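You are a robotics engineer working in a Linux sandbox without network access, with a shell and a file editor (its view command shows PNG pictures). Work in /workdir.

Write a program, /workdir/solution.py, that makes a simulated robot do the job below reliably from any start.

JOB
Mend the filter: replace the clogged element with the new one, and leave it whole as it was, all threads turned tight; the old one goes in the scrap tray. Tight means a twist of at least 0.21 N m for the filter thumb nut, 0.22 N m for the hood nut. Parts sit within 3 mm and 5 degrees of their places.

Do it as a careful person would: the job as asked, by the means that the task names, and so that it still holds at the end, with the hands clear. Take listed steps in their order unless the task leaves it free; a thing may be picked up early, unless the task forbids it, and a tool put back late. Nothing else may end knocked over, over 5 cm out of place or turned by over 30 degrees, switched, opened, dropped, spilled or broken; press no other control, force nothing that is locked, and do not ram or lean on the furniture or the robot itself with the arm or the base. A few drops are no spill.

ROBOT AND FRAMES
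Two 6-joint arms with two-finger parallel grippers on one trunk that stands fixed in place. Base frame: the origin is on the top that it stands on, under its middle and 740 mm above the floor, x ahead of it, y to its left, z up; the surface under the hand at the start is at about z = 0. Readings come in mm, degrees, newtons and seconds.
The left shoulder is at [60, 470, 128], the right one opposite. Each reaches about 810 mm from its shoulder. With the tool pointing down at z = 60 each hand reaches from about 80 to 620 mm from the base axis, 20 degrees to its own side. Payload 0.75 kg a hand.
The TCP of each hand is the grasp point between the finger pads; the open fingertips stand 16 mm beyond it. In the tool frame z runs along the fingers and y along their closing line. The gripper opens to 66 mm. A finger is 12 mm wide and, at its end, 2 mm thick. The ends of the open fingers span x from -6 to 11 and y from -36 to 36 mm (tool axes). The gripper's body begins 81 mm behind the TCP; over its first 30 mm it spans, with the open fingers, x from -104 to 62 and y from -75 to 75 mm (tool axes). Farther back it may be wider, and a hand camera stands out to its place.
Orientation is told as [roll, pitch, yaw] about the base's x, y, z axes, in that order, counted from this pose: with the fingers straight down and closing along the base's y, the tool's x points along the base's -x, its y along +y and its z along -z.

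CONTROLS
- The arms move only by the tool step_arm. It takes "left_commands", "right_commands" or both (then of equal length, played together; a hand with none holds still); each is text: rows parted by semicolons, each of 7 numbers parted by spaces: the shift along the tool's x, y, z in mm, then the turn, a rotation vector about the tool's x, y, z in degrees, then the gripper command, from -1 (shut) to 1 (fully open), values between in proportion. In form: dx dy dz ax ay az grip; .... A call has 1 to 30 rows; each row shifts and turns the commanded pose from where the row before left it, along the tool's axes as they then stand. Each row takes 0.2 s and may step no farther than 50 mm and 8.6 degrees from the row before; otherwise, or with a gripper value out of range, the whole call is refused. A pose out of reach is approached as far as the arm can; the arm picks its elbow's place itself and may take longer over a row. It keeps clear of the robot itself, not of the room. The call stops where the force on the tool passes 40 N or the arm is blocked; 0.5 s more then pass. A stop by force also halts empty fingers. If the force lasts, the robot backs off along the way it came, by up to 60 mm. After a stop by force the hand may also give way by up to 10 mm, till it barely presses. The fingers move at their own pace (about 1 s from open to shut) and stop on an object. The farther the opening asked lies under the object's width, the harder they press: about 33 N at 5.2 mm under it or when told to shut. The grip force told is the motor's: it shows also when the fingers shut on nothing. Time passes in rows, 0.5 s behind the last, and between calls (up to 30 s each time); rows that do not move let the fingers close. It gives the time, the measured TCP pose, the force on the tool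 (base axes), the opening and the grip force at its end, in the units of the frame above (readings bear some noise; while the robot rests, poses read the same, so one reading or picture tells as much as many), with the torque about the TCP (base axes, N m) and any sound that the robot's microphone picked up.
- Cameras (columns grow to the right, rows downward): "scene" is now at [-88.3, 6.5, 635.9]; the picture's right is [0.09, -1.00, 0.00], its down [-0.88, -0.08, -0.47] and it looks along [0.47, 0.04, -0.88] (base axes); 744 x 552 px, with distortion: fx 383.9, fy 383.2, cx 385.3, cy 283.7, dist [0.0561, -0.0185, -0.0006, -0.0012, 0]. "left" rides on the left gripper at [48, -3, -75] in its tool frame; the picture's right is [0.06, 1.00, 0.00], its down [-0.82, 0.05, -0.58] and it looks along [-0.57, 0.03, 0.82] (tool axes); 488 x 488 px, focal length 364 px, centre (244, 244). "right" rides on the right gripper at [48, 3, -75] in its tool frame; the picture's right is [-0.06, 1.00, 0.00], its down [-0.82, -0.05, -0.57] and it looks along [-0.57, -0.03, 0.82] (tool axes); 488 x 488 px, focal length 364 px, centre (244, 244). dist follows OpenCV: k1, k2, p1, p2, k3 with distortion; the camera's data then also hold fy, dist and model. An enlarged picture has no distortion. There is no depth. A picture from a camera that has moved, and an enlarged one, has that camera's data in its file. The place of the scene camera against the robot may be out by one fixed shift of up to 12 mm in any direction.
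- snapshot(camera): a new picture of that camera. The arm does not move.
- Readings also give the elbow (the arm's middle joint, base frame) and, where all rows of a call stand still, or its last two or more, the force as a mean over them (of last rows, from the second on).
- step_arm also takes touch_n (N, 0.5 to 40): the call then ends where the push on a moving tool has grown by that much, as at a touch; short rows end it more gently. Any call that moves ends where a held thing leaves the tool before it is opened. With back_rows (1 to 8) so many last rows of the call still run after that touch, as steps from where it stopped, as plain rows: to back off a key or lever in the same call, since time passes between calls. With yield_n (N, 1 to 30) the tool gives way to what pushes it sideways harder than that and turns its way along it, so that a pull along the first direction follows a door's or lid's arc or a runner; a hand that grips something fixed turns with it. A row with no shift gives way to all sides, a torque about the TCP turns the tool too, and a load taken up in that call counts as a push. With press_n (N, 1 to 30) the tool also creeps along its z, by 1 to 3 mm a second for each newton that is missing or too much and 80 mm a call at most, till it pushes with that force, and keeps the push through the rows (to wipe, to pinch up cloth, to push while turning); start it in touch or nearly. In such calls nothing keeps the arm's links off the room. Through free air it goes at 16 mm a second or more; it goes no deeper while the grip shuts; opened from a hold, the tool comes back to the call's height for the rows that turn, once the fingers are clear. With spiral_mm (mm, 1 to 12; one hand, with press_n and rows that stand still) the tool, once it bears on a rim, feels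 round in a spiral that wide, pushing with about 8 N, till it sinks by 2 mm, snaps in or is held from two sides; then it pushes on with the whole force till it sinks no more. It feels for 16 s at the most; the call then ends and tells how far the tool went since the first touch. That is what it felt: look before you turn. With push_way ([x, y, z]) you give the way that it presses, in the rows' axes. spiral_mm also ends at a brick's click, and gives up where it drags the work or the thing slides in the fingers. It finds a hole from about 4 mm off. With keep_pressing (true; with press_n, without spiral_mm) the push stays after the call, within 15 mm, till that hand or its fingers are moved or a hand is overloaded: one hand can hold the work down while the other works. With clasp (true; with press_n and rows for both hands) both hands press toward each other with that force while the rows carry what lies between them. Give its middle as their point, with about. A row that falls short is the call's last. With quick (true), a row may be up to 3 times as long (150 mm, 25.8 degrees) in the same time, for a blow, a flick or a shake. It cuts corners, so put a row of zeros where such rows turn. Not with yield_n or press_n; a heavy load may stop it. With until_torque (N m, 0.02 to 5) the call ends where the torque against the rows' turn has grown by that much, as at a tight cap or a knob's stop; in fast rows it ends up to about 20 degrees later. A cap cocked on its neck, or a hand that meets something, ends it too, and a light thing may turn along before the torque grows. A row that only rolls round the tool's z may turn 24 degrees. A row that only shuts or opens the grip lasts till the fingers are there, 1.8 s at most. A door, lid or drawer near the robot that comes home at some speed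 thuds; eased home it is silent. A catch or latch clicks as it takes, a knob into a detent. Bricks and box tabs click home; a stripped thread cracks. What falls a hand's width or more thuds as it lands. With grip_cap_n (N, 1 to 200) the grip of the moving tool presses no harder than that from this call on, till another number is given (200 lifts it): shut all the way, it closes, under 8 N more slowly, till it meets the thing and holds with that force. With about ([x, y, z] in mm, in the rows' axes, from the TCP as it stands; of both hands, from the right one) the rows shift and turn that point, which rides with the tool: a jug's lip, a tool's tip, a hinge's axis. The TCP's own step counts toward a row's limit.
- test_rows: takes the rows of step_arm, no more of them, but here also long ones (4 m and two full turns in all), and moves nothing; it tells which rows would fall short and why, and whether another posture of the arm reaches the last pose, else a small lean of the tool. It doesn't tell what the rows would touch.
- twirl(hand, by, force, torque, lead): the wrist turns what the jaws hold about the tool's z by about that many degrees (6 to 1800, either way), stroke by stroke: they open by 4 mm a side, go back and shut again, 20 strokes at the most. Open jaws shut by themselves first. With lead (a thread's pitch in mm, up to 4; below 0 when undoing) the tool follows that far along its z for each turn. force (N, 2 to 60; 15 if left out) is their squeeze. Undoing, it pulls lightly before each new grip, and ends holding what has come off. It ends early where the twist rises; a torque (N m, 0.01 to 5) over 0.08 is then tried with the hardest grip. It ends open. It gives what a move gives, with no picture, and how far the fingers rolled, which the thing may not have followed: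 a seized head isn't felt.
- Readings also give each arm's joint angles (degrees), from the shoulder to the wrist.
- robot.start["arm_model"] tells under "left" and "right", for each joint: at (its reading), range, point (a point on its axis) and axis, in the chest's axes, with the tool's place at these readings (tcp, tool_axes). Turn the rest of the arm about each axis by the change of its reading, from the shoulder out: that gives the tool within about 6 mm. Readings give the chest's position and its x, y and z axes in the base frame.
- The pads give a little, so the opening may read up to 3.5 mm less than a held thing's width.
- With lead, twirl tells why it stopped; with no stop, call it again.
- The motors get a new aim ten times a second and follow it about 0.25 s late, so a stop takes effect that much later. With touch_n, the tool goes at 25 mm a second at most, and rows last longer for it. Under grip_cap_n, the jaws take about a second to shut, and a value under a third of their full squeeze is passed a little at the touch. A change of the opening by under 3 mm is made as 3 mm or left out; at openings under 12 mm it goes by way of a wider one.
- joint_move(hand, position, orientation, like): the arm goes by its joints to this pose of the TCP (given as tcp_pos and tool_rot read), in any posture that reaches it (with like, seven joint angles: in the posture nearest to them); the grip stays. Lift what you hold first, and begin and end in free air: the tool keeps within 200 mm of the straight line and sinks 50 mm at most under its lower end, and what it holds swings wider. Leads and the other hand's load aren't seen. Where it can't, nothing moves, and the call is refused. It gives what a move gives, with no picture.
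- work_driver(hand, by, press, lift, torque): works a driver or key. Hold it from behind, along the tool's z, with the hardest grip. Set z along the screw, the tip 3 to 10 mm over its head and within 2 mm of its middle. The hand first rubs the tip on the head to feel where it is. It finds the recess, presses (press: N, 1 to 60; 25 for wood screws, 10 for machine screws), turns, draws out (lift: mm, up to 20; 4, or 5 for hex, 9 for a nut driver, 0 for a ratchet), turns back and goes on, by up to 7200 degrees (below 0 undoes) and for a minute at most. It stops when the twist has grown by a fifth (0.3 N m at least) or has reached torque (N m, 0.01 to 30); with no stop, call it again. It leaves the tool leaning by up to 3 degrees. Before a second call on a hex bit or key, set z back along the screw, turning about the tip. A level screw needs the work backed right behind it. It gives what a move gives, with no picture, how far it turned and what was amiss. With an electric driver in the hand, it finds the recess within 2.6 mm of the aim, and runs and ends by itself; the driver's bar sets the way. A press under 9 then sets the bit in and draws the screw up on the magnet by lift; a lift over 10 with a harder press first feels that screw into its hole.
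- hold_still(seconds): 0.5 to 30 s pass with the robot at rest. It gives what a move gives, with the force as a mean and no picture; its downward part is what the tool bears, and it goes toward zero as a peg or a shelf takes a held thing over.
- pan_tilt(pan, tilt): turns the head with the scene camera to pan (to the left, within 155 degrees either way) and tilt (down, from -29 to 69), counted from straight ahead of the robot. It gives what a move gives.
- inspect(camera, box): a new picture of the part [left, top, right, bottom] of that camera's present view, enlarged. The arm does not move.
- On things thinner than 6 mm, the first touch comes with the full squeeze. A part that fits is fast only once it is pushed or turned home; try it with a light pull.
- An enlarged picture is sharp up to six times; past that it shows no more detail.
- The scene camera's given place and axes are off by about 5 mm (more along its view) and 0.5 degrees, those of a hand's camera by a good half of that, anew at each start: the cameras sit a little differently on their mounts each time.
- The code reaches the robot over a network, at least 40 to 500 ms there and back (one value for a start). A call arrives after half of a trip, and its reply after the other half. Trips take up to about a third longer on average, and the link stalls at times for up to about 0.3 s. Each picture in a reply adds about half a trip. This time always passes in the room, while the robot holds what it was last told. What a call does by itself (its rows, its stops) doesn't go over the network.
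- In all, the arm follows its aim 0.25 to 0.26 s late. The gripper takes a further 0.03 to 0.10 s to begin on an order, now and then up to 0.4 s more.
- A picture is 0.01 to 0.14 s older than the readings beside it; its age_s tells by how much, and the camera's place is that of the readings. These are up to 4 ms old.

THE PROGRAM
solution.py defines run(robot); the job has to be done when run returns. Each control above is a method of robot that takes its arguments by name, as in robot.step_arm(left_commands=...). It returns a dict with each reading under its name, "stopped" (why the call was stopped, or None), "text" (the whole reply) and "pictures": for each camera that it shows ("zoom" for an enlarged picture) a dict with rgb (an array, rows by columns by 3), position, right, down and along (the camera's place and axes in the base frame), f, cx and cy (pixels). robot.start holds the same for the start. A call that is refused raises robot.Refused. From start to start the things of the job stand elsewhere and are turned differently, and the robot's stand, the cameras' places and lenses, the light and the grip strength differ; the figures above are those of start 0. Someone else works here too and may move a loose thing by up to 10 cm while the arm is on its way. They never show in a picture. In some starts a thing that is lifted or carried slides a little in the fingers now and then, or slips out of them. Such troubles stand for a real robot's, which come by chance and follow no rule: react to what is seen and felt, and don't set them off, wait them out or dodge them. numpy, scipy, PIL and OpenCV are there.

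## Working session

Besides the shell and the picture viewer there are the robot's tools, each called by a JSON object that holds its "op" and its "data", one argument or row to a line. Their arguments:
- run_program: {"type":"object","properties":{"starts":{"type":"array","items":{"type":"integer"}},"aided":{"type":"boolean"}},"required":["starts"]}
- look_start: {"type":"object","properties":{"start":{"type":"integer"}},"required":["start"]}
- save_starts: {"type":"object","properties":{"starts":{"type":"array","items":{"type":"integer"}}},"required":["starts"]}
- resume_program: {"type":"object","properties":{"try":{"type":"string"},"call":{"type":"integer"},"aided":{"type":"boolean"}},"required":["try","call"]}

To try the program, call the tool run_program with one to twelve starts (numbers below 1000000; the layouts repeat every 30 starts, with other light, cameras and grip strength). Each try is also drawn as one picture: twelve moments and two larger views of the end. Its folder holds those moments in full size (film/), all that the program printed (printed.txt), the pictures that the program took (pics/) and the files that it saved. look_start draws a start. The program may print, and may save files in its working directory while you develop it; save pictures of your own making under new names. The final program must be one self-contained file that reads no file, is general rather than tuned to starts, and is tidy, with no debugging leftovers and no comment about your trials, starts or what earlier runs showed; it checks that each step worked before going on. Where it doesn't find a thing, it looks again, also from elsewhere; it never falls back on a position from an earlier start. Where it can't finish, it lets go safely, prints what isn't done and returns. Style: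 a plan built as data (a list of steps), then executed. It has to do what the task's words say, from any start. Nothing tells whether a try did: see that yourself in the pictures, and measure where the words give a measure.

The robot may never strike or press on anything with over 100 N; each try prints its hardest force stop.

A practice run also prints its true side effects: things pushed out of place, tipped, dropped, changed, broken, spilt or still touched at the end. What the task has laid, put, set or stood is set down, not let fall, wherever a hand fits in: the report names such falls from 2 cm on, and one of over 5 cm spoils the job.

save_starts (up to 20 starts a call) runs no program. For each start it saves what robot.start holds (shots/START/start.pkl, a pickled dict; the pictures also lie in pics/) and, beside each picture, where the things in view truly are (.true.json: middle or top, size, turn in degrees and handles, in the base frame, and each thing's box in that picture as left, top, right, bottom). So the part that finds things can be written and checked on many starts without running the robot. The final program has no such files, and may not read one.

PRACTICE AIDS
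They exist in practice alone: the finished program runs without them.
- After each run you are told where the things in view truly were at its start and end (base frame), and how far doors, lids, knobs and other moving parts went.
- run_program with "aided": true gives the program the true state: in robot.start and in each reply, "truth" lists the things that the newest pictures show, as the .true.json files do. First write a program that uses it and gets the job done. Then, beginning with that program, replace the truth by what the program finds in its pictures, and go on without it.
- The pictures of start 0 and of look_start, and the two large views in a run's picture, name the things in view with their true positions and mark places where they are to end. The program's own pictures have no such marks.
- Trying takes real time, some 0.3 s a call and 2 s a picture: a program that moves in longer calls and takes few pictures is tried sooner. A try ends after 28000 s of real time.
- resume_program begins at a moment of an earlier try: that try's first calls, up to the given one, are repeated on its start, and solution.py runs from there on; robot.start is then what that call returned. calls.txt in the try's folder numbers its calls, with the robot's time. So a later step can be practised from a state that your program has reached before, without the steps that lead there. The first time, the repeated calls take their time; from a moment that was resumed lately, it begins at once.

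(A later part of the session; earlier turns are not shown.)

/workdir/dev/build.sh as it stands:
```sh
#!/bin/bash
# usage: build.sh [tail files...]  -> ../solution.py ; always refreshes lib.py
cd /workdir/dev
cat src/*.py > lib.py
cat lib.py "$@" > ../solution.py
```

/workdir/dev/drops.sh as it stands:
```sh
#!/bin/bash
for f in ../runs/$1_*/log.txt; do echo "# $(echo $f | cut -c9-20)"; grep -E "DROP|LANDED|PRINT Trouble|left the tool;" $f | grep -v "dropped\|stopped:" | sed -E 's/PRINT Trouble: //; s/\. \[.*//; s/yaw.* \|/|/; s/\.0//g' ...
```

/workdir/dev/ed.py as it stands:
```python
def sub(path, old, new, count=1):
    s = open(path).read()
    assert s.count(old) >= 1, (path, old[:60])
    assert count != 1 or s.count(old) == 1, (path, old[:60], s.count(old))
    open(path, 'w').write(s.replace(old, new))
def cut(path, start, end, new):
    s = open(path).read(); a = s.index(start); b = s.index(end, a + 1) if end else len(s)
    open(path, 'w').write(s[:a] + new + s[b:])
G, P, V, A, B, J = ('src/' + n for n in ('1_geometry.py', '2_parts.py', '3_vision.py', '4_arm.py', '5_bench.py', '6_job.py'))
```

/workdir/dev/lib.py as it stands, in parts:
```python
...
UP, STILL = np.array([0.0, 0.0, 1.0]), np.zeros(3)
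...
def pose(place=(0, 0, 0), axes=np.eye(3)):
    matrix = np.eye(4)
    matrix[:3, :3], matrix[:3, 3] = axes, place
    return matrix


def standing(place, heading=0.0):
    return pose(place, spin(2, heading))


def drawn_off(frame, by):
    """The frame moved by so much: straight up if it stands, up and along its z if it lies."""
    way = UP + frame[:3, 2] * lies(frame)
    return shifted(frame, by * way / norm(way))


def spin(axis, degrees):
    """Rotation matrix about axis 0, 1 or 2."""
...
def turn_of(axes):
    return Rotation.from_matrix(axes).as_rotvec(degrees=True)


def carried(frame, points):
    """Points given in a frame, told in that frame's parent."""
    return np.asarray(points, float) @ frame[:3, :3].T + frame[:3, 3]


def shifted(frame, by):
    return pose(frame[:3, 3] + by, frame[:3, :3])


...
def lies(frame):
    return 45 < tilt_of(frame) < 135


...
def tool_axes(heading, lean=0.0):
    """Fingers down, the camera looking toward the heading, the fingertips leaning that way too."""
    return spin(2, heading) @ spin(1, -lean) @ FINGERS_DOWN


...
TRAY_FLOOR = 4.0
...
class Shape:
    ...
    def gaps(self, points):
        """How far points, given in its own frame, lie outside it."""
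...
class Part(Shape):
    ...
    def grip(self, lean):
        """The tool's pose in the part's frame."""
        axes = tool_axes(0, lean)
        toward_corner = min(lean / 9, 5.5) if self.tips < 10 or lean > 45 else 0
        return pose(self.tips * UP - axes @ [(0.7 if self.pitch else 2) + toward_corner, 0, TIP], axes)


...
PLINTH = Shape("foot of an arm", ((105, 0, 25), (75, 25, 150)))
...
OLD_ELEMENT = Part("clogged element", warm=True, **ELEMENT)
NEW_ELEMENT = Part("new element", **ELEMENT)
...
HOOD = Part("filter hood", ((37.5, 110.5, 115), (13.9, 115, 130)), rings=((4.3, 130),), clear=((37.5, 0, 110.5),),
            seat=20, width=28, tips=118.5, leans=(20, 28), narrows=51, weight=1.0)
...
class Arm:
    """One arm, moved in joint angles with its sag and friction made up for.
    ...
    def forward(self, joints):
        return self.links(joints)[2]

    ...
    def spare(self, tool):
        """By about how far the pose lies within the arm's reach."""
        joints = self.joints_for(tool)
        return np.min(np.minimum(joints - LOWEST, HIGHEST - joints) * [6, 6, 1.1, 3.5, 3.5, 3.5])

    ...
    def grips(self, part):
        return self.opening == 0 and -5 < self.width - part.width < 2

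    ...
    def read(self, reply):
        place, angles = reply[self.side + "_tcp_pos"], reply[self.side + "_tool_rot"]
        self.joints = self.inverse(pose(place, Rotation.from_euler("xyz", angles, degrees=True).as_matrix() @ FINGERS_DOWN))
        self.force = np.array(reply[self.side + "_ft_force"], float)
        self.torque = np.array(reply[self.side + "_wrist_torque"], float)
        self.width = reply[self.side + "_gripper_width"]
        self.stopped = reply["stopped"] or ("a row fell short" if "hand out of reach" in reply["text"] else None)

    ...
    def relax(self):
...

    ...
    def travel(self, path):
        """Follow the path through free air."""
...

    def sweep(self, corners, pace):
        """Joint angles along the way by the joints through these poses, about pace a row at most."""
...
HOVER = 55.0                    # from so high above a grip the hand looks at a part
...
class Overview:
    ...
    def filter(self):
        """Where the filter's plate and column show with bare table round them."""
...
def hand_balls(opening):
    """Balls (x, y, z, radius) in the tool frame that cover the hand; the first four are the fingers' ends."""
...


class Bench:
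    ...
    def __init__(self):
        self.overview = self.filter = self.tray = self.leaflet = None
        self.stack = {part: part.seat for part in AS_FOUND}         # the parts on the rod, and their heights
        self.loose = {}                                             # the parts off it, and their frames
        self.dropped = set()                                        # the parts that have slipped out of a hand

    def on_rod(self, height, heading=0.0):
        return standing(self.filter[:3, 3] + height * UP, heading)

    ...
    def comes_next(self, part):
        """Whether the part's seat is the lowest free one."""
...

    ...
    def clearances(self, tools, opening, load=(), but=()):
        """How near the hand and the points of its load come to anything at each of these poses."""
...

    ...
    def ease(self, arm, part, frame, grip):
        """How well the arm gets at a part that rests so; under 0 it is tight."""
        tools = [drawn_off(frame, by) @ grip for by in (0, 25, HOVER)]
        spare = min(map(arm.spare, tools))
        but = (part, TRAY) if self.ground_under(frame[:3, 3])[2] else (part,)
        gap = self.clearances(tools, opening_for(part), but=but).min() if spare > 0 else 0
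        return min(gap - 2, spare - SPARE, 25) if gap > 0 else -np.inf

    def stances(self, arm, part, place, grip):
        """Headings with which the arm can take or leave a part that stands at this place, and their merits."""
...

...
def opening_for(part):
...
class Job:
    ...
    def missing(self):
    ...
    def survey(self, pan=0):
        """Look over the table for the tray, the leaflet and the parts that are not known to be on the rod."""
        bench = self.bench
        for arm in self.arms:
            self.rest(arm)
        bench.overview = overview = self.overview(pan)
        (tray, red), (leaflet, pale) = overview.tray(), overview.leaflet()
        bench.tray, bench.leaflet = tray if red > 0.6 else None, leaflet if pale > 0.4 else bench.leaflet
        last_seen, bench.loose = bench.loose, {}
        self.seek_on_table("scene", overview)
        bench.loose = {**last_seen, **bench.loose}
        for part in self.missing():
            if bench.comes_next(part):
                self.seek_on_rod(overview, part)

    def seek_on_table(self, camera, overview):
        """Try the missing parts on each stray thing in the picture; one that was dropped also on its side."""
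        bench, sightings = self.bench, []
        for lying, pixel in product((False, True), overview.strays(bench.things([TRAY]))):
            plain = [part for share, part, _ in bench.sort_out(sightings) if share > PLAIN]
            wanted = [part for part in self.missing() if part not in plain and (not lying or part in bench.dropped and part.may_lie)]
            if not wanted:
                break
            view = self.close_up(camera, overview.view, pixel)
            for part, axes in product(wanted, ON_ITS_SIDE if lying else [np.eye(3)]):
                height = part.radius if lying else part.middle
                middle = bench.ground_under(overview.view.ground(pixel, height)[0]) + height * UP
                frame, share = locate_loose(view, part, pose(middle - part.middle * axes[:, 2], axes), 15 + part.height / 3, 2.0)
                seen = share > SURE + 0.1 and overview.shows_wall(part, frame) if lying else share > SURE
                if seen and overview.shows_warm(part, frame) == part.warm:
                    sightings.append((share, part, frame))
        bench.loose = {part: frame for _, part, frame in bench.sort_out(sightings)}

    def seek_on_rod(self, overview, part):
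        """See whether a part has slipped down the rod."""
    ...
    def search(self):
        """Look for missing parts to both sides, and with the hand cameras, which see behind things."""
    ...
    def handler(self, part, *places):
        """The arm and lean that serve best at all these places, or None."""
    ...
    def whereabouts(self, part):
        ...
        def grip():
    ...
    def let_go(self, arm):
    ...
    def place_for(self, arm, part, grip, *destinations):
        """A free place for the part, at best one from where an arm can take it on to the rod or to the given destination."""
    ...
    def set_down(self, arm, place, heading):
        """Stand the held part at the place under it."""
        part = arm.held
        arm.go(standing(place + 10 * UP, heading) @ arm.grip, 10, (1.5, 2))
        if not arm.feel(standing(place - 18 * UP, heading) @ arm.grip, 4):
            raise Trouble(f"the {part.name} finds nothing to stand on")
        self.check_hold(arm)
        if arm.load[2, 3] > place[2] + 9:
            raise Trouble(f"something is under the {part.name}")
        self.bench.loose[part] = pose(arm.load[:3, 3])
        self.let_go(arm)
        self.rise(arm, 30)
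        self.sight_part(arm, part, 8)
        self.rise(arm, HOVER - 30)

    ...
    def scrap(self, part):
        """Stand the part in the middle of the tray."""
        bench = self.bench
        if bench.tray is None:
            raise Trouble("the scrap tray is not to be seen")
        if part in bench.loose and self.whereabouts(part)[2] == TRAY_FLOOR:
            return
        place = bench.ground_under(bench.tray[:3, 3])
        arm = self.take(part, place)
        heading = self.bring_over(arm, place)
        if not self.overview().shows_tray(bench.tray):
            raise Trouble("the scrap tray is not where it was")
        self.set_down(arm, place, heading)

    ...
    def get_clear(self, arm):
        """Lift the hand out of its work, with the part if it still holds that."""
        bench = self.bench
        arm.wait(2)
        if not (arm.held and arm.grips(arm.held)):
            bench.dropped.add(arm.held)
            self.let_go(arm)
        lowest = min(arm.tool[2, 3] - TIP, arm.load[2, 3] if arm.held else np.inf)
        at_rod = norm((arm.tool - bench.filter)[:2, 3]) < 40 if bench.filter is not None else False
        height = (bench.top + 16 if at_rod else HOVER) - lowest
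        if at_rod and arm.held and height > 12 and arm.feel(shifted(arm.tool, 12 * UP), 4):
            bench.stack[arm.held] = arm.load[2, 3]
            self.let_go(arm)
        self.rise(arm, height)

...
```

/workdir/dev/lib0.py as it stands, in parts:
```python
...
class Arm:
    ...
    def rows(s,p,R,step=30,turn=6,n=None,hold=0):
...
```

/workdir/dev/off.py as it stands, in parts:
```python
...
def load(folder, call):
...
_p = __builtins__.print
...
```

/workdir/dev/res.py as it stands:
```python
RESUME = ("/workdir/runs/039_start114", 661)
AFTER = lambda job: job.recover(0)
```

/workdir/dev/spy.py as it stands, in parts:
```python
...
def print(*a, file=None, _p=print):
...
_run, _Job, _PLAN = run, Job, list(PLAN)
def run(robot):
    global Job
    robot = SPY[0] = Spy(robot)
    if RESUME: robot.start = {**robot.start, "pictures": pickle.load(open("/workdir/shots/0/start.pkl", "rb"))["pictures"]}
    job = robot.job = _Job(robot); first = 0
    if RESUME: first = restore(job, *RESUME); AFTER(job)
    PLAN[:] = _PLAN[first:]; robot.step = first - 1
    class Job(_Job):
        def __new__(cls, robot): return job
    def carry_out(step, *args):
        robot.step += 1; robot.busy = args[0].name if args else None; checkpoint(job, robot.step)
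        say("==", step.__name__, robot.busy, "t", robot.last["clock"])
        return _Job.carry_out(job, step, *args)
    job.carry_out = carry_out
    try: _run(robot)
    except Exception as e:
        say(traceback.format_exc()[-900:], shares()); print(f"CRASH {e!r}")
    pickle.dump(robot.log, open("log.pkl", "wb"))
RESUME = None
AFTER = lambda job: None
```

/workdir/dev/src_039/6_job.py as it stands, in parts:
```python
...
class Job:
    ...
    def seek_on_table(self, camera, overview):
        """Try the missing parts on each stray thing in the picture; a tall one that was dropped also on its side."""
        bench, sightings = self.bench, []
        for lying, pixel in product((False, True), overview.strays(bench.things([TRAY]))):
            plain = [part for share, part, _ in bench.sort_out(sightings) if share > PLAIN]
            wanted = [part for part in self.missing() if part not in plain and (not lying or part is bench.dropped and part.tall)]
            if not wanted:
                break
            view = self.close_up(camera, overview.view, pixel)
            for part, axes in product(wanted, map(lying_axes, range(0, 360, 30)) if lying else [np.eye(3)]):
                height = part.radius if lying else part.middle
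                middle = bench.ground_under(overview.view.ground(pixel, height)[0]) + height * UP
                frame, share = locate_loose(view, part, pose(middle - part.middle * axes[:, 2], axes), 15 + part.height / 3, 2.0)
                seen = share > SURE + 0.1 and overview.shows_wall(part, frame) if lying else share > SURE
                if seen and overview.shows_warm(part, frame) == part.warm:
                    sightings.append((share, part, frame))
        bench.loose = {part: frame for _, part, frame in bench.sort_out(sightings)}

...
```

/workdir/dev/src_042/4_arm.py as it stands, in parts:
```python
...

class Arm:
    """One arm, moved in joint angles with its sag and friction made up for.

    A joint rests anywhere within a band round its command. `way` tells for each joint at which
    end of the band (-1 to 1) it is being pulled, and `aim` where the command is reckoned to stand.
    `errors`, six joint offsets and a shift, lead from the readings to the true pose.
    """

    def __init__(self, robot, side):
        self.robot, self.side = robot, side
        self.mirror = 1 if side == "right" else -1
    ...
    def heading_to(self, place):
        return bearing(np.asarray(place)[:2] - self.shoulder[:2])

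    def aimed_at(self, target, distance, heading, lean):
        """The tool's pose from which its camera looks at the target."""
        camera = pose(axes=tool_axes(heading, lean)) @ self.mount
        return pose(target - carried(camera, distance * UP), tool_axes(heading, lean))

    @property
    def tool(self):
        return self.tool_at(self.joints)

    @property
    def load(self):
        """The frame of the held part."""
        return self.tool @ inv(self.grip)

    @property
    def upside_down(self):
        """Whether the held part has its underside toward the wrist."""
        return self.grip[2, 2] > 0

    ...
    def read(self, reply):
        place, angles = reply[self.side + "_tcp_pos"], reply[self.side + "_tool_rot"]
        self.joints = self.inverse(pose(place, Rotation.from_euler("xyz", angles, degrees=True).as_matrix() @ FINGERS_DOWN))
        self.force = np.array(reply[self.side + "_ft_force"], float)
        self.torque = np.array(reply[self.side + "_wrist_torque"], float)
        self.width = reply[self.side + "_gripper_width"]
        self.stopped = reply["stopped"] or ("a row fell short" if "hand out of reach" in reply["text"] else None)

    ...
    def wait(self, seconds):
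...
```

```bash
cd /workdir/runs; grep -h "on rod?" 0[34]*/log.txt | sed -E 's/^\[[0-9]+\] +on rod\? //; s/yaw.*//' | awk '{print}' | sed -E 's/\] ([0-9]+)\.[0-9]+ /] \1 /' | sort | uniq -c | cut -c1-120 | awk '{$1=$1};1' | sed -E 's/ (old )?true \[[^]]*\]//' | awk -F'[][]' '{k=$1; sub(/^[0-9]+ /,"",k); a[k]=a[k]" "$2":"($3 ~ /None/ ? "n" : "Y")} END{for(k in a) print k, a[k]}'
```

```text
clamp disc   0.22:n 0.77:Y 0.88:Y
charcoal cartridge   0.08:n 0.09:n 0.13:n 0.13:n 0.15:n 0.19:n 0.19:n 0.1:n 0.92:Y
baffle disc   0.23:n 0.34:n 0.94:Y
new element   0.72:Y 0.72:Y 0.73:Y 0.74:Y 0.77:Y 0.82:Y
filter thumb nut   0.13:n 0.15:n 0.16:n 0.16:n 0.16:n 0.2:n 0.91:Y 0.94:Y 0.94:Y 0.96:Y 0.97:Y 0.9:Y
clogged element   0.74:Y 0.74:Y
hood nut   0.12:n 0.13:n 0.15:n 0.67:Y 0.78:Y 0.87:Y 0.8:Y
filter hood   0.11:n 0.11:n 0.12:n 0.12:n 0.12:n 0.13:n 0.14:n 0.14:n 0.14:n 0.14:n 0.15:n 0.16:n 0.16:n 0.17:n 0.19:n 0.1:n 0.2:n 0.75:Y 0.78:Y
```

```bash
cd /workdir/dev; for s in 135 136 137 138 139 140 142 144; do echo "#### $s"; grep -E "DROP|LANDED|PRINT Trouble|MOVED|handover|part \[.*LIES" ../runs/043_start$s/log.txt | grep -v "Trouble: dropped" | sed -E 's/PRINT Trouble: //; s/\. \[.*//; s/\.0//g; s/yaw.* \|/|/; s/from \[ *([0-9-]+)[^ ]* +([0-9-]+)[^ ]* +([0-9]+).*/\1 \2 \3/' | cut -c1-130 | awk '{k=$0; sub(/^\[[0-9]+\] /,"",k); if(!(k in s)) print; s[k]=1}' | head -12; done
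```

```text
#### 135
[94] DROP hood nut 257 -91 182
[105] LANDED hood nut old true [270, -100] z169 tilt 0 | seen [([230, -282, -1], 0)] []
[322] DROP clogged element 236 128 162
[357] LANDED clogged element old true [270, -100] z28 tilt 0 | seen [([209, 131, 5], 0)] []
[472] the charcoal cartridge is not where it was
[502] LANDED charcoal cartridge old true [270, -100] z82 tilt 0 | seen [([395, -324, -2], 0)] []
[603] DROP filter thumb nut 125 -89 177
[623] LANDED filter thumb nut old true [270, -100] z111 tilt 0 | seen [([129, -84, -2], 0)] []
[645] the filter thumb nut sits askew in the fingers
[671] LANDED filter thumb nut old true [270, -100] z111 tilt 0 | seen [] []
[899]   handover [0.55, 0.85] seen - giver [-4.7  1.6 -6.6] [-0.3 -0.  -0.2] true [329, 2] z282 tilt 90 yaw 1
#### 136
[101] DROP hood nut 318 -436 175
[113] LANDED hood nut true [191, -567] z0 tilt 0 | seen [([201, -571, 2], 0)] []
[219] DROP filter thumb nut 174 -100 179
[242] LANDED filter thumb nut true [170, -100] z119 tilt 0 | seen [] [118]
[258] the filter thumb nut is not properly held
[281] LANDED filter thumb nut true [170, -100] z119 tilt 0 | seen [] [117]
[364] DROP charcoal cartridge 78 -249 99
[385] LANDED charcoal cartridge true [23, -220] z0 tilt 180 | seen [([29, -221, 1], 0)] []
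[756] DROP filter hood 432 -446 258
[787] LANDED filter hood true [317, -765] z-11 tilt 90 | seen [([280, -734, 38], 90)] []
[790]     !! MOVED gasket carton [600, -650, 35] -> [607, -651, 35] tilt 0
[790]   part [0.69] [ 331.4 -762.5   37.9] LIES -38 true [317, -765] z-11 tilt 90 yaw -129
#### 137
[95] DROP hood nut 79 -204 100
[106] LANDED hood nut true [2, -239] z0 tilt 0 | seen [([-12, -238, 0], 0)] []
[263] DROP charcoal cartridge 297 -209 192
[283] LANDED charcoal cartridge old true [171, -50] z173 tilt 0 | seen [([259, -156, -2], 0)] []
[371] DROP new element 156 -50 172
[425] LANDED new element old true [177, -243] z0 tilt 0 | seen [] [28]
[640] DROP filter thumb nut 82 -208 62
[658] LANDED filter thumb nut old true [96, -212] z21 tilt 0 | seen [([108, -206, -1], 0)] []
[687]   handover [0.71, 0.74] seen - giver [-5.1  0.6 -1.8] [ 0.3 -0.  -0.7] true [342, 7] z286 tilt 91 yaw -1
#### 138
[132] DROP filter hood 258 -178 257
[140]     !! MOVED new element [184, -177, 23] -> [147, -201, 23] tilt 0
[149] LANDED filter hood true [301, 85] z0 tilt 90 | seen [([326, 143, 35], 90)] []
[149] the filter hood has fallen out of reach
[180] LANDED filter hood true [301, 85] z0 tilt 90 | seen [([325, 144, 35], 90)] []
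[196] LANDED filter hood true [301, 85] z0 tilt 90 | seen [([327, 142, 36], 90)] []
[212] LANDED filter hood true [301, 85] z0 tilt 90 | seen [([326, 143, 36], 90)] []
#### 139
[111] DROP hood nut 220 5 179
[128] LANDED hood nut true [220, 0] z156 tilt 0 | seen [] [157]
[277] DROP filter thumb nut 235 -9 179
[303] LANDED filter thumb nut true [220, 0] z119 tilt 0 | seen [] [119]
[319] the filter thumb nut is not properly held
[733] DROP filter thumb nut 307 -111 185
[748] LANDED filter thumb nut true [311, -124] z0 tilt 0 | seen [([313, -118, -0], 0)] []
#### 140
[232] DROP filter thumb nut 162 11 179
[255] LANDED filter thumb nut true [170, 0] z119 tilt 0 | seen [] [119]
[343] DROP charcoal cartridge 218 133 184
[351]     !! MOVED hood nut [192, 169, 10] -> [196, 171, 10] tilt 0
[364] LANDED charcoal cartridge true [157, 157] z0 tilt 0 | seen [([150, 166, 2], 0)] []
[431]     !! MOVED new element [201, -153, 23] -> [252, -152, 23] tilt 0
[431] the new element is not where it was
[456] LANDED new element true [252, -152] z0 tilt 0 | seen [([247, -143, 1], 0)] []
[473] DROP new element 201 -36 186
[500] LANDED new element true [220, -94] z0 tilt 0 | seen [([214, -85, 2], 0)] []
[631] DROP charcoal cartridge 164 13 184
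[651] LANDED charcoal cartridge true [187, 99] z0 tilt 0 | seen [([181, 108, 2], 0)] []
#### 142
[114] DROP hood nut 173 159 136
[161] LANDED hood nut old true [170, 1] z171 tilt 1 | seen [([153, 287, -3], 0)] []
[333] DROP charcoal cartridge 333 259 183
[355] LANDED charcoal cartridge old true [170, 0] z82 tilt 0 | seen [([332, 218, -2], 0)] []
[399] DROP clogged element 98 83 197
[430] LANDED clogged element old true [170, 0] z28 tilt 0 | seen [([5, 121, 27], 90)] []
[430] the clogged element has fallen out of reach
[459] LANDED clogged element old true [170, 0] z28 tilt 0 | seen [([5, 121, 28], 90)] []
#### 144
[216] DROP filter thumb nut 172 -63 205
[241] LANDED filter thumb nut true [134, -70] z0 tilt 180 | seen [([142, -64, -1], 0)] []
[344] DROP clogged element 293 100 57
[368] LANDED clogged element true [276, 95] z4 tilt 0 | seen [([284, 104, 7], 0)] []
[389] DROP new element 280 -92 198
[436] LANDED new element true [270, -99] z28 tilt 0 | seen [] [29]
[647] DROP filter thumb nut 190 15 231
[753] LANDED filter thumb nut old true [-1794, -735] z-741 tilt 90 | seen [] []
[753] the filter thumb nut is not to be seen
```

```bash
cd /workdir/dev; grep -A9 "^\[303\] LANDED" ../runs/043_start139/log.txt | cut -c1-170;  grep -A9 "^\[242\] LANDED" ../runs/043_start136/log.txt | cut -c1-170; cat > /tmp/t7.py <<'EOF'
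exec(open('/workdir/dev/off.py').read())
for folder, c, part in (('043_start138', 149, HOOD), ('043_start142', 430, OLD_ELEMENT), ('039_start121', 160, HOOD), ('039_start118', 509, OLD_ELEMENT)):
    job = load(folder, c); b = job.bench; f = b.loose[part]; _p(folder, f[:3, 3], f[:3, 2])
    for arm in job.arms:
      for fr in [f] + [f @ part.reversal] * (part is not HOOD):
        o = []
        for lean in (46, 57, 68, 75, 82, 90):
            tools = [drawn_off(fr, by) @ part.grip(lean) for by in (0, 25, HOVER)]
            o.append((lean, round(min(map(arm.spare, tools))), round(b.clearances(tools, opening_for(part), but=(part,)).min())))
        _p('  ', arm.side, o)
    _p('  place', [(l, job.place_for(job.arms[0], part, part.grip(l)) is not None) for l in (46, 57, 68, 75, 82, 90)])
job = load('043_start141', 412); arm = job.arms[0]; b = job.bench
tool = arm.forward(arm.joints); balls = hand_balls(66); C = carried(tool, balls[:, :3])
_p(PLINTH.gaps(C - [60, -470, 0]) - balls[:, 3]); _p({p.name: f[:2, 3] for p, f in b.loose.items()})
_p(b.stances(arm, NEW_ELEMENT, np.array([121., -328, 0]), NEW_ELEMENT.grip(28)))
EOF
python3 /tmp/t7.py | sed 's/np.float64//g' | cut -c1-300
```

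```text
[303] LANDED filter thumb nut true [220.0, 0.0] z119.0 tilt 0 yaw 152.0 | seen [] [119]
[309]   cal right 0.77 [ 0.  -0.   0.4] [-0.4 -0.5  0.9  0.8  0.7 -0.3  5.4  5.2  4.6]
[309]   top filter thumb nut [0.93] z 119.0 true [220.0, 0.0] z119.0 tilt 0 yaw 152.0
[313]   grasp right w 26.5 miss [1.5 0.5 0.1]
[314]     stopped: stopped in row 8 (right hand): the held thing left the tool; the commanded pose is now the measured one
[317]   feel False F [ 0.3 -0.6 -8.1] tw 0.01 tool [199.1  10.2 156.2]
[319] PRINT Trouble: the filter thumb nut is not properly held. [] [('right', 0.0), ('left', 65.5)]
[319]     true [220.0, 0.0] z119.0 tilt 0 yaw 152.0
[328]   tray 1.00 [149.5 168.8] old true [151.0, 161.0] z0.0 tilt 0 yaw -57.0
[341]   on table scene [0.84, 0.82, 0.73, 0.51, 0.33, 0.32, 0.3, 0.28, 0.27] {'hood nut': [244.0, -161.0, 1.0], 'filter hood': [365.0, 592.0, 1.0], 'new element': [169.0,
[242] LANDED filter thumb nut true [170.0, -100.0] z119.0 tilt 0 yaw -162.0 | seen [] [118]
[248]   cal right 0.72 [ 0.  -0.2  0.2] [ 1.1 -0.5  0.4 -1.9  2.5 -1.2 19.5  0.8  0.2]
[248]   top filter thumb nut [0.85] z 117.6 true [170.0, -100.0] z119.0 tilt 0 yaw -162.0
[252]   grasp right w 26.7 miss [0.7 0.1 1. ]
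[253]     stopped: stopped in row 10 (right hand): the held thing left the tool; the commanded pose is now the measured one
[257]   feel False F [ 0.  -0.8 -8.6] tw -0.06 tool [ 154.  -107.   150.1]
[258] PRINT Trouble: the filter thumb nut is not properly held. [] [('right', 0.0), ('left', 66.0)]
[258]     true [170.0, -100.0] z119.0 tilt 0 yaw -162.0
[267]   tray 1.00 [167.1  78. ] old true [162.0, 78.0] z0.0 tilt 0 yaw -53.0
[280]   on table scene [0.9, 0.75, 0.73, 0.42, 0.39, 0.34, 0.33, 0.32, 0.26] {'hood nut': [201.0, -570.0, 2.0], 'filter hood': [397.0, -606.0, 2.0], 'new element': [188.0
043_start138 [326.  142.6  35.2] [-0.4 -0.9  0. ]
   right [(46, -31, -41), (57, -24, -26), (68, -33, -14), (75, -35, -14), (82, -37, -13), (90, -37, -7)]
   left [(46, -35, -41), (57, -21, -26), (68, 4, -14), (75, 16, -14), (82, 26, -13), (90, 35, -7)]
  place [(46, True), (57, True), (68, True), (75, True), (82, True), (90, True)]
043_start142 [  5.3 121.4  27.5] [0.9 0.4 0. ]
   right [(46, -55, -7), (57, -41, -7), (68, -29, -5), (75, -23, -5), (82, -21, -4), (90, -21, -3)]
   right [(46, 18, -24), (57, 14, -26), (68, 8, -19), (75, 3, -14), (82, -6, -9), (90, -21, -3)]
   left [(46, 44, -7), (57, 46, -7), (68, 49, -5), (75, 51, -5), (82, 53, -4), (90, 56, -3)]
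   left [(46, 58, -24), (57, 64, -26), (68, 71, -19), (75, 69, -14), (82, 65, -9), (90, 61, -3)]
  place [(46, True), (57, True), (68, False), (75, False), (82, False), (90, False)]
039_start121 [ 376.1 -536.4   35.5] [0.5 0.8 0. ]
   right [(46, 45, -64), (57, 53, -62), (68, 60, -59), (75, 65, -51), (82, 70, -52), (90, 68, -46)]
   left [(46, -54, -64), (57, -45, -62), (68, -38, -59), (75, -35, -51), (82, -33, -52), (90, -33, -46)]
  place [(46, True), (57, True), (68, True), (75, True), (82, True), (90, True)]
039_start118 [193.9 -61.6  25.5] [0.5 0.9 0. ]
   right [(46, -65, -51), (57, -37, -51), (68, 4, -52), (75, 21, -50), (82, 34, -45), (90, 46, -38)]
   right [(46, -3, 14), (57, 3, 15), (68, 42, 14), (75, 20, 14), (82, 8, 13), (90, -1, 0)]
   left [(46, 74, -51), (57, 70, -51), (68, 62, -52), (75, 56, -50), (82, 49, -45), (90, 40, -38)]
   left [(46, -56, 14), (57, -41, 15), (68, -27, 14), (75, -21, 14), (82, -21, 13), (90, -4, 0)]
  place [(46, True), (57, True), (68, False), (75, False), (82, False), (90, False)]
[ 33.4  92.8  26.3 100.4  19.3 101.  116.1  87.1  57.3  36.3  61.5  65.1  86.4  85.5 135.4]
{'hood nut': array([ 126.2, -136.2]), 'filter hood': array([ 472. , -598.8]), 'filter thumb nut': array([ 131.2, -281.9]), 'clamp disc': array([ 275.9, -255.9]), 'charcoal cartridge': array([ 165.6, -106.3]), 'baffle disc': array([ 305.4, -345.7]), 'clogged element': array([157.2,  43.5]), 'new elem
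{(166.75272999125684): (9.268042764905545), (-33.24727000874314): (9.10238502483002)}
```

```bash
cd /workdir/dev; python3 - <<'EOF'
import pickle
for run,a,b in (('136',248,258),('139',311,319)):
  L=pickle.load(open(f'../runs/043_start{run}/log.pkl','rb'))
  for i in range(a,b):
    n,k,r=L[i]; rows=k.get('right_commands','').split(';')
    print(i+1,n,len(rows),rows[0].strip()[:60],'|',r.get('right_tcp_pos'),r.get('right_gripper_width'),r.get('right_ft_force'),(r.get('right_joint angles') or [0])[-1])
EOF
grep -A12 "^\[281\] LANDED" ../runs/043_start136/log.txt | cut -c1-150 | head -8;  grep -A8 "^\[341\]   survey" ../runs/043_start139/log.txt | cut -c1-200; grep -A12 "^\[307\] PRINT" ../runs/043_start143/log.txt | cut -c1-150 | tail -8
```

```text
249 step_arm 7 0.0000 0.0000 0.0000 0.0000 0.0000 21.7857 1.0000 | [163.4, -91.1, 180.3] 65.5 [-0.6, -3.2, -4.8] 155.7
250 step_arm 11 -1.5513 0.1280 8.0293 0.5010 -1.0046 -0.9148 1.0000 | [161.5, -91.0, 136.0] 65.5 [0.7, 2.5, 6.8] 156.3
251 step_arm 1 2.0255 1.4359 -9.6605 -0.6463 1.3693 -0.2230 1.0000 | [161.3, -91.1, 135.8] 65.5 [0.3, 3.2, -0.7] 156.3
252 step_arm 3 0.0000 0.0000 0.0000 0.0000 0.0000 0.0000 -1.0000 | [161.1, -91.1, 135.9] 26.7 [1.0, 2.0, -1.0] 156.3
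253 step_arm 21 -0.0527 -0.4097 0.1053 0.0015 -0.0001 0.0001 -1.0000 | [138.7, -96.6, 137.0] 0.0 [-2.4, -3.8, -2.0] 30.0
254 step_arm 2 0.1507 2.2240 -12.6582 -0.8061 -1.4602 -0.3691 -1.0000 | [138.5, -97.9, 140.0] 0.0 [0.5, -1.4, -8.6] 30.3
255 step_arm 2 0.0666 0.1060 -1.4976 -0.0019 0.0028 -0.0095 -1.0000 | [137.9, -97.6, 143.8] 0.0 [1.1, -1.6, -8.8] 30.4
256 step_arm 2 0.0832 0.1344 -1.8943 -0.0023 0.0034 -0.0121 -1.0000 | [137.9, -96.8, 147.1] 0.0 [0.6, -0.8, -7.6] 30.5
257 step_arm 2 0.0275 0.0421 -0.6026 -0.0007 0.0011 -0.0039 -1.0000 | [137.7, -97.2, 148.7] 0.0 [0.0, -0.8, -8.6] 30.5
258 step_arm 13 0.8726 -0.7068 1.8521 0.5753 -0.1879 -0.0771 -1.0000 | [160.6, -90.8, 191.2] 0.0 [-0.5, -2.2, -8.8] 29.1
312 step_arm 1 -0.2300 1.9551 -11.4686 -0.6491 1.1360 0.0033 1.0000 | [217.2, 6.6, 135.3] 65.9 [-0.6, -2.2, -3.4] 153.0
313 step_arm 3 0.0000 0.0000 0.0000 0.0000 0.0000 0.0000 -1.0000 | [215.8, 6.5, 135.4] 26.5 [-2.6, -3.3, 0.9] 153.0
314 step_arm 21 0.1405 -1.4978 -0.0219 0.2030 0.0003 0.0001 -1.0000 | [195.0, 10.1, 135.2] 0.0 [2.3, 11.7, 5.7] 52.2
315 step_arm 2 0.7796 3.3437 -20.7582 -1.7053 -1.2954 -0.3021 -1.0000 | [194.7, 11.1, 143.6] 0.0 [-0.2, 0.2, -6.7] 52.3
316 step_arm 2 0.0232 0.0260 -2.0004 0.0003 -0.0001 0.0049 -1.0000 | [194.7, 11.5, 148.2] 0.0 [0.3, -0.5, -6.5] 52.3
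317 step_arm 2 0.0237 0.0258 -2.0002 0.0002 -0.0000 0.0050 -1.0000 | [194.7, 10.9, 152.2] 0.0 [0.3, -0.6, -8.1] 52.3
318 step_arm 11 -0.4599 0.9884 10.8410 0.9719 0.6246 -0.3363 -1.0000 | [214.4, 9.2, 194.1] 0.0 [-7.3, -18.6, -6.8] 50.3
319 step_arm 1 -1.1041 -2.3361 7.1297 0.3506 0.2762 0.2574 -1.0000 | [216.8, 8.6, 189.7] 0.0 [1.5, 4.7, 6.0] 50.2
[281] LANDED filter thumb nut true [170.0, -100.0] z119.0 tilt 0 yaw 132.0 | seen [] [117]
[287]   cal right 0.71 [ 0.1  0.1 -0.1] [ 1.1 -0.5  0.4 -1.9  2.5 -1.2 19.6  0.9  0.1]
[287]   top filter thumb nut [0.85] z 117.4 true [170.0, -100.0] z119.0 tilt 0 yaw 132.0
[297]   grasp right w 26.9 miss [0.5 0.  0.1]
[302]   feel False F [-0.4 -0.7 -9.4] tw 0.05 tool [ 177.6 -101.   150.9]
[305]   load [0.91] lean 0 slid [-2.   0.1 -1.6] [ 0.1  1.  -0. ] w 26.9 at [176.  -99.  173.7] true [170.0, -99.0] z173.0 tilt 0 yaw 75.0
[309]   load [0.91] lean 0 slid [-1.8  0.  -2. ] [ 0.   0.7 -0. ] w 26.9 at [ 318.4 -437.1   55.5] true [308.0, -439.0] z55.0 tilt 1 yaw -143.0
[314]   feel True F [ 0.3  0.1 23. ] tw -0.03 load [ 319.4 -436.4   -0.7]
[329]   survey {'new element': ([205.0, -314.0, -0.0], 0), 'hood nut': ([137.0, -89.0, 0.0], 0), 'filter hood': ([465.0, -606.0, -0.0], 0)} tray [168.
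[329] LANDED filter thumb nut true [270.0, -100.0] z119.0 tilt 0 yaw 109.0 | seen [] [119]
[334]   cal right 0.86 [ 0.  -0.2  0.2] [ 2.1 -0.1  0.3 -2.9 -0.8  0.1 20.8  6.1  1.3]
[334]   top filter thumb nut [0.9] z 119.0 true [270.0, -100.0] z119.0 tilt 0 yaw 109.0
[340]   grasp right w 26.6 miss [ 0.2 -0.2 -0.2]
[346]   feel False F [-1.6 -1.9 -8.3] tw 0.03 tool [283.7 -93.9 150.3]
[349]   load [0.98] lean 0 slid [-1.   0.1 -0.5] [ 0.1  1.6 -0. ] w 26.6 at [284.7 -94.  169.8] true [270.0, -100.0] z169.0 tilt 1 yaw 53.0
[353]   load [0.96] lean 0 slid [-1.   0.1 -0.5] [ 0.2  1.7 -0. ] w 26.6 at [ 289.1 -258.2   52.2] true [271.0, -266.0] z52.0 tilt 1 yaw -115.0
```

```bash
cd /workdir/dev; cat > probe.py <<'EOF'

def run(robot):
    import pickle
    arm = Arm(robot, "right"); out = []
    arm.travel(arm.sweep([pose((300, -400, 300), tool_axes(15))], 34)); arm.relax()
    here = arm.forward(arm.aim)
    for way, r, lean, aside in product((66,), (120, 140, 160, 190, 220, 250), (0, 20, 28, 42), (0, 25, 50, 75, 100, -50, -75, -100)):
        place = np.array([60, -470, 0]) + r * spin(2, way)[:, 0]
        goal = standing(place, way + aside) @ NEW_ELEMENT.grip(lean)
        if arm.spare(goal) < 5: continue
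        top = shifted(goal, 90 * UP + 120 * spin(2, way)[:, 0]); rows = []; last = here
        for p in (top, shifted(goal, 55 * UP), goal):
            s = inv(last) @ p; last = p
            rows.append(" ".join(f"{v:.3f}" for v in (*s[:3, 3], *turn_of(s[:3, :3]), 1)))
        rep = robot.test_rows(right_commands="; ".join(rows))
        out.append((way, r, lean, aside, goal, rep["text"]))
    pickle.dump(out, open("probe.pkl", "wb")); print(len(out), out[0][-1][:300])
EOF
./build.sh probe.py
```

```text
(no output)
```

{"op": "run_program", "data": {
  "starts": [0],
  "aided": true
}}

```text
start 0: the program ran to its end; ended at 70 s after 171 calls; force stops 0; side effects: none; picture: runs/044_start0/film.png
truly, at the start (base frame, mm): new element middle [269.0, -170.0, 23.0], turned -55.0 degrees; baffle disc middle [270.0, 0.0, 78.0], turned -90.0 degrees; charcoal cartridge middle [270.0, 0.0, 92.0], turned -90.0 degrees; filter hood middle [270.0, 0.0, 85.0], turned -90.0 degrees; hood nut middle [270.0, 0.0, 160.0], turned -90.0 degrees; clogged element middle [270.0, 0.0, 51.0], turned -90.0 degrees; scrap tray top [167.0, 188.0, 4.0], turned -63.0 degrees; scrap tray middle [167.0, 188.0, 15.0], turned -63.0 degrees; filter leaflet middle [611.0, -2.0, 133.0], turned -93.0 degrees
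truly, at the end (base frame, mm): new element middle [269.0, -170.0, 23.0], turned -55.0 degrees; baffle disc middle [270.0, 0.0, 78.0], turned -90.0 degrees; charcoal cartridge middle [270.0, 0.0, 92.0], turned -90.0 degrees; filter hood middle [270.0, 0.0, 85.0], turned -90.0 degrees; hood nut middle [270.0, 0.0, 160.0], turned -90.0 degrees; clogged element middle [270.0, 0.0, 51.0], turned -90.0 degrees; scrap tray top [167.0, 188.0, 4.0], turned -63.0 degrees; scrap tray middle [167.0, 188.0, 15.0], turned -63.0 degrees; filter leaflet middle [611.0, -2.0, 133.0], turned -93.0 degrees
169 right hand would fall short: row 3 (row 3: the arm would meet the robot's body; short by 38.0 mm and 0.0 degrees; no clear posture reaches the last pose from here; it does with the tool turned by [-14.0, -5.0, 0.0] degrees about the base axes)
```

```bash
cd /workdir/dev; ./build.sh; python3 - <<'EOF'
from lib import *
import pickle,re
out=pickle.load(open('../runs/044_start0/probe.pkl','rb'))
seen=set()
for way,r,lean,aside,goal,t in out:
    k=re.sub(r'[\d.]+','#',t)[:200]
    if k not in seen and len(seen)<6: seen.add(k); print(r,lean,aside,t[:330].replace('\n',' / '))
EOF
```

```text
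120 0 0 right hand would fall short: row 3 (row 3: the arm would meet the robot's body; short by 38.0 mm and 0.0 degrees; no clear posture reaches the last pose from here; it does with the tool turned by [-14.0, -5.0, 0.0] degrees about the base axes)
120 0 25 right hand would fall short: row 3 (row 3: the arm would meet the robot's body; short by 54.0 mm and 0.0 degrees; no clear posture reaches the last pose from here)
120 0 -75 right hand would fall short: row 2, 3 (row 2: the arm would meet the robot's body; short by 5.0 mm and 0.0 degrees; no clear posture reaches the last pose from here)
140 0 0 every row is in reach
140 0 50 right hand would fall short: row 3 (row 3: the arm would meet the robot's body; short by 30.0 mm and 0.0 degrees; no clear posture reaches the last pose from here; it does with the tool turned by [-28.0, 10.0, 0.0] degrees about the base axes)
140 20 -100 right hand would fall short: row 3 (row 3: the arm would meet the robot's body; short by 48.0 mm and 0.0 degrees; no clear posture reaches the last pose from here; it does with the tool turned by [-23.0, 16.0, -10.0] degrees about the base axes)
```

```bash
cd /workdir/dev; python3 - <<'EOF'
from lib import *
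import pickle,re
class R: start=pickle.load(open('../shots/0/start.pkl','rb'))
arm=Arm(R,'right')
out=pickle.load(open('../runs/044_start0/probe.pkl','rb'))
balls=hand_balls(66)
rows=[]
for way,r,lean,aside,goal,t in out:
    bad='robot' in t; m=re.search(r'short by ([\d.]+)',t)
    g=np.min([PLINTH.gaps(carried(shifted(goal,d*UP),balls[:,:3])-[60,-470,0])-balls[:,3] for d in (0,25,55)],0)
    rows.append((round(g.min()),int(g.argmin()),bad,r,lean,aside,round(arm.spare(goal)),m and float(m[1])))
rows.sort()
print('bad',[x[:2]+x[3:] for x in rows if x[2] and x[0]>-10])
print('ok',[x[:2]+x[3:-1] for x in rows if not x[2]][:40])
EOF
```

```text
bad [(-8, 6, 160, 20, -50, 12, 25.0), (-8, 9, 160, 20, 50, 12, 14.0), (-7, 12, 160, 20, 25, 8, 8.0), (-4, 4, 120, 42, 100, 22, 56.0), (-4, 5, 120, 42, -100, 22, 12.0), (-3, 6, 160, 20, -75, 17, 15.0), (-3, 6, 160, 28, -75, 17, 22.0), (-3, 9, 160, 20, 75, 17, 24.0), (-3, 9, 160, 28, 75, 17, 28.0), (0, 6, 140, 20, -100, 19, 48.0), (0, 9, 140, 20, 100, 19, 52.0), (0, 9, 190, 42, 50, 11, 20.0), (1, 6, 160, 42, -75, 18, 34.0), (1, 9, 160, 42, 75, 18, 37.0), (3, 6, 140, 0, -50, 16, 51.0), (3, 6, 160, 0, -100, 19, 15.0), (3, 9, 140, 0, 50, 16, 30.0), (3, 9, 160, 0, 100, 19, 8.0), (6, 6, 160, 0, -75, 19, 8.0), (6, 9, 160, 0, 75, 19, 8.0), (7, 0, 140, 42, 100, 25, 54.0), (7, 1, 140, 42, -100, 25, 43.0), (7, 4, 140, 28, 100, 21, 53.0), (7, 5, 140, 28, -100, 21, 48.0), (18, 9, 160, 20, 100, 23, 7.0), (20, 0, 160, 28, 100, 25, 8.0), (20, 0, 160, 42, 100, 28, 7.0), (22, 6, 160, 0, -50, 20, 7.0)]
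ok [(-19, 12, 160, 20, 0, 6), (-5, 12, 140, 0, 0, 16), (0, 6, 190, 42, -50, 11), (0, 12, 140, 0, 25, 16), (11, 12, 190, 20, 0, 11), (12, 6, 190, 28, -50, 14), (12, 9, 190, 28, 50, 14), (13, 12, 190, 28, 25, 7), (15, 12, 160, 0, 0, 20), (18, 6, 160, 20, -100, 23), (20, 1, 160, 28, -100, 25), (20, 1, 160, 42, -100, 28), (20, 12, 160, 0, 25, 20), (22, 6, 190, 20, -50, 17), (22, 9, 160, 0, 50, 20), (22, 9, 190, 20, 50, 17), (22, 12, 190, 20, 25, 12), (26, 6, 190, 20, -75, 22), (26, 6, 190, 28, -75, 22), (26, 9, 190, 20, 75, 22), (26, 9, 190, 28, 75, 22), (28, 6, 190, 42, -75, 23), (28, 9, 190, 42, 75, 23), (29, 6, 220, 42, -50, 15), (29, 9, 220, 42, 50, 15), (30, 12, 220, 28, 0, 9), (30, 14, 250, 42, 25, 8), (33, 6, 190, 0, -100, 25), (33, 9, 190, 0, 100, 25), (35, 6, 190, 0, -75, 25), (35, 9, 190, 0, 75, 25), (41, 12, 220, 20, 0, 16), (41, 13, 220, 28, 25, 12), (42, 6, 220, 28, -50, 19), (42, 9, 220, 28, 50, 19), (45, 12, 190, 0, 0, 25), (46, 6, 190, 20, -100, 28), (46, 9, 190, 20, 100, 28), (47, 2, 190, 28, 100, 30), (47, 2, 190, 42, 100, 34)]
```

```bash
cd /workdir/dev; python3 - <<'EOF'
from ed import *
sub(P, '''    @property
    def may_lie(self):
        return self.height > 15 and not self.pitch

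''', '')
sub(P, '''    @property
    def reversal(self):''', '''    @property
    def tall(self):
        return self.height > 1.5 * self.radius

    @property
    def reversal(self):''')
sub(J, "part.may_lie", "part.tall")
sub(J, "one that was dropped also on its side", "a tall one that was dropped also on its side")
sub(J, '''        """Look over the table for the tray, the leaflet and the parts that are not known to be on the rod."""''',
       '''        """Look for the tray, the leaflet and the parts that are not known to be on the rod."""''')
sub(J, '''        last_seen, bench.loose = bench.loose, {}
        self.seek_on_table("scene", overview)
        bench.loose = {**last_seen, **bench.loose}
        for part in self.missing():
            if bench.comes_next(part):
                self.seek_on_rod(overview, part)
''', '''        for part in filter(bench.comes_next, self.missing()):
            self.seek_on_rod(overview, part)
        last_seen, bench.loose = bench.loose, {}
        self.seek_on_table("scene", overview)
        bench.loose = {**last_seen, **bench.loose}
''')
sub(J, '''        if part in bench.loose and self.whereabouts(part)[2] == TRAY_FLOOR:
            return
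''', '''        if part in bench.loose and self.whereabouts(part)[2] == TRAY_FLOOR:
            if part not in bench.dropped or lies(bench.loose[part]) or not self.handler(part, self.whereabouts(part)):
                return
''')
sub(J, '''        self.bench.loose[part] = pose(arm.load[:3, 3])
''', '''        self.bench.loose[part] = pose(arm.load[:3, 3])
        self.bench.dropped.discard(part)
''')
sub(J, '''        bench = self.bench
        arm.wait(2)
''', '''        bench = self.bench
        if arm.stopped == FELL_SHORT:
            bench.barred.append(arm.tool)
        arm.wait(2)
''')
sub(A, '''("a row fell short" if''', '''(FELL_SHORT if''')
sub(A, '''

class Arm:''', '''FELL_SHORT = "a row fell short"


class Arm:''')
sub(B, '''
    def on_rod(self''', '''        self.barred = []                                            # poses beyond which an arm would not go

    def on_rod(self''')
sub(B, '''        spare = min(map(arm.spare, tools))
''', '''        spare = min(map(arm.spare, tools))
        if any(norm((tools[1] - tool)[:3, 3]) < 60 and norm((tools[1] - tool)[:3, 1]) < 0.35 for tool in self.barred):
            return -np.inf
''')
sub(B, "the parts that have slipped out of a hand", "the parts that slipped and were not set down since")
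EOF
sed -n 8,14p src/4_arm.py; grep -n "dropped" src/*.py | cut -c1-170
```

```text
FINE = np.array([0.11, 0.11, 0.15, 0.28, 0.28, 1.0])        # degrees that move the tool by about 1 mm
FIRST_DOUBT = spread([0.9, 0.6, 0.6, 2.8, 1.6, 2.8], [12, 12, 5])
FULL_OPENING = 66.0
GAIN = 0.8
LAG = 5.5                                                   # so far behind its command, the tool has met something
FELL_SHORT = "a row fell short"

src/5_bench.py:148:        self.dropped = set()                                        # the parts that slipped and were not set down since
src/6_job.py:95:        """Try the missing parts on each stray thing in the picture; a tall one that was dropped also on its side."""
src/6_job.py:99:            wanted = [part for part in self.missing() if part not in plain and (not lying or part in bench.dropped and part.tall)]
src/6_job.py:142:        """Find a loose part near where it is thought to be. A nut that was dropped may be upside down."""
src/6_job.py:146:        if part.pitch and part in self.bench.dropped:
src/6_job.py:382:        self.bench.dropped.discard(part)
src/6_job.py:459:            if part not in bench.dropped or lies(bench.loose[part]) or not self.handler(part, self.whereabouts(part)):
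src/6_job.py:528:            bench.dropped.add(arm.held)
```

```bash
cd /workdir/dev; python3 - <<'EOF'
from ed import *
sub(J, '''        if not (arm.held and arm.grips(arm.held)):
            bench.dropped.add(arm.held)
            self.let_go(arm)
''', '''        if arm.held and not arm.grips(arm.held):
            bench.dropped.add(arm.held)
            arm.held = None
        if not arm.held:
            self.let_go(arm)
''')
sub('spy.py', "PLAN[:] = _PLAN[first:];", "PLAN[:] = _PLAN[first:first + LIMIT];")
sub('spy.py', "RESUME = None\n", "RESUME = None\nLIMIT = 99\n")
EOF
printf 'RESUME = ("/workdir/runs/043_start141", 412)\nLIMIT = 1\nAFTER = lambda job: job.recover(0)\n' > res.py; ./build.sh spy.py res.py
```

```text
(no output)
```

{"op": "resume_program", "data": {
  "try": "043_start141",
  "call": 412,
  "aided": true
}}

```text
start 141: the program ran to its end; ended at 1007 s after 152 calls; force stops 0; side effects: none; picture: runs/045_start141/film.png
truly, at the start (base frame, mm): new element middle [148.0, -297.0, 23.0], turned -41.0 degrees; baffle disc middle [270.0, -100.0, 78.0], turned -90.0 degrees; charcoal cartridge middle [270.0, -100.0, 92.0], turned -90.0 degrees; filter hood middle [270.0, -100.0, 85.0], turned -90.0 degrees; hood nut middle [270.0, -100.0, 160.0], turned -90.0 degrees; clogged element middle [270.0, -100.0, 51.0], turned -90.0 degrees; scrap tray top [156.0, 32.0, 4.0], turned -96.0 degrees; filter leaflet middle [494.0, -111.0, 133.0], turned -84.0 degrees
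truly, at the end (base frame, mm): 
[445] Trouble: the right arm was stopped (a row fell short).
[564] The filter is mended.
```

```bash
cd /workdir/dev; printf 'RESUME = ("/workdir/runs/043_start135", 322)\nLIMIT = 1\nAFTER = lambda job: job.recover(0)\n' > res.py; ./build.sh spy.py res.py
```

```text
(no output)
```

{"op": "resume_program", "data": {
  "try": "043_start135",
  "call": 322,
  "aided": true
}}

```text
start 135: the program ran to its end; ended at 806 s after 73 calls; force stops 0; side effects: mist element old was dropped, not set down; picture: runs/046_start135/film.png
truly, at the start (base frame, mm): new element middle [327.0, -244.0, 23.0], turned 35.0 degrees; baffle disc middle [270.0, -100.0, 78.0], turned -90.0 degrees; charcoal cartridge middle [270.0, -100.0, 92.0], turned -90.0 degrees; filter hood middle [270.0, -100.0, 85.0], turned -90.0 degrees; hood nut middle [270.0, -100.0, 160.0], turned -90.0 degrees; clogged element middle [270.0, -100.0, 51.0], turned -90.0 degrees; scrap tray top [237.0, 120.0, 4.0], turned -96.0 degrees; filter leaflet middle [613.0, -196.0, 133.0], turned -102.0 degrees
truly, at the end (base frame, mm): 
[395] The filter is mended.
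```

```bash
cd /workdir/dev; printf 'RESUME = ("/workdir/runs/043_start134", 271)\nLIMIT = 1\nAFTER = lambda job: job.recover(0)\n' > res.py; ./build.sh spy.py res.py
```

```text
(no output)
```

{"op": "resume_program", "data": {
  "try": "043_start134",
  "call": 271,
  "aided": true
}}

```text
start 134: the program ran to its end; ended at 624 s after 48 calls; force stops 0; side effects: none; picture: runs/047_start134/film.png
truly, at the start (base frame, mm): new element middle [363.0, -256.0, 23.0], turned -11.0 degrees; baffle disc middle [270.0, -100.0, 78.0], turned -90.0 degrees; charcoal cartridge middle [270.0, -100.0, 92.0], turned -90.0 degrees; filter hood middle [270.0, -100.0, 85.0], turned -90.0 degrees; hood nut middle [270.0, -100.0, 160.0], turned -90.0 degrees; clogged element middle [270.0, -100.0, 51.0], turned -90.0 degrees; scrap tray top [195.0, 157.0, 4.0], turned -89.0 degrees; filter leaflet middle [568.0, -169.0, 133.0], turned -84.0 degrees
truly, at the end (base frame, mm): new element middle [363.0, -256.0, 23.0], turned -11.0 degrees; baffle disc middle [270.0, -100.0, 78.0], turned -90.0 degrees; charcoal cartridge middle [308.0, -338.0, 10.0], turned -122.0 degrees; clamp disc middle [115.0, -200.0, 5.0], turned -73.0 degrees; filter hood middle [440.0, -596.0, 65.0], turned -167.0 degrees; filter thumb nut middle [261.0, -264.0, 7.0], turned 0.0 degrees; hood nut middle [141.0, -116.0, 10.0], turned 122.0 degrees; clogged element middle [270.0, -100.0, 51.0], turned -90.0 degrees; scrap tray top [195.0, 157.0, 4.0], turned -89.0 degrees; filter leaflet middle [568.0, -169.0, 133.0], turned -84.0 degrees
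[319] The filter is mended.
```

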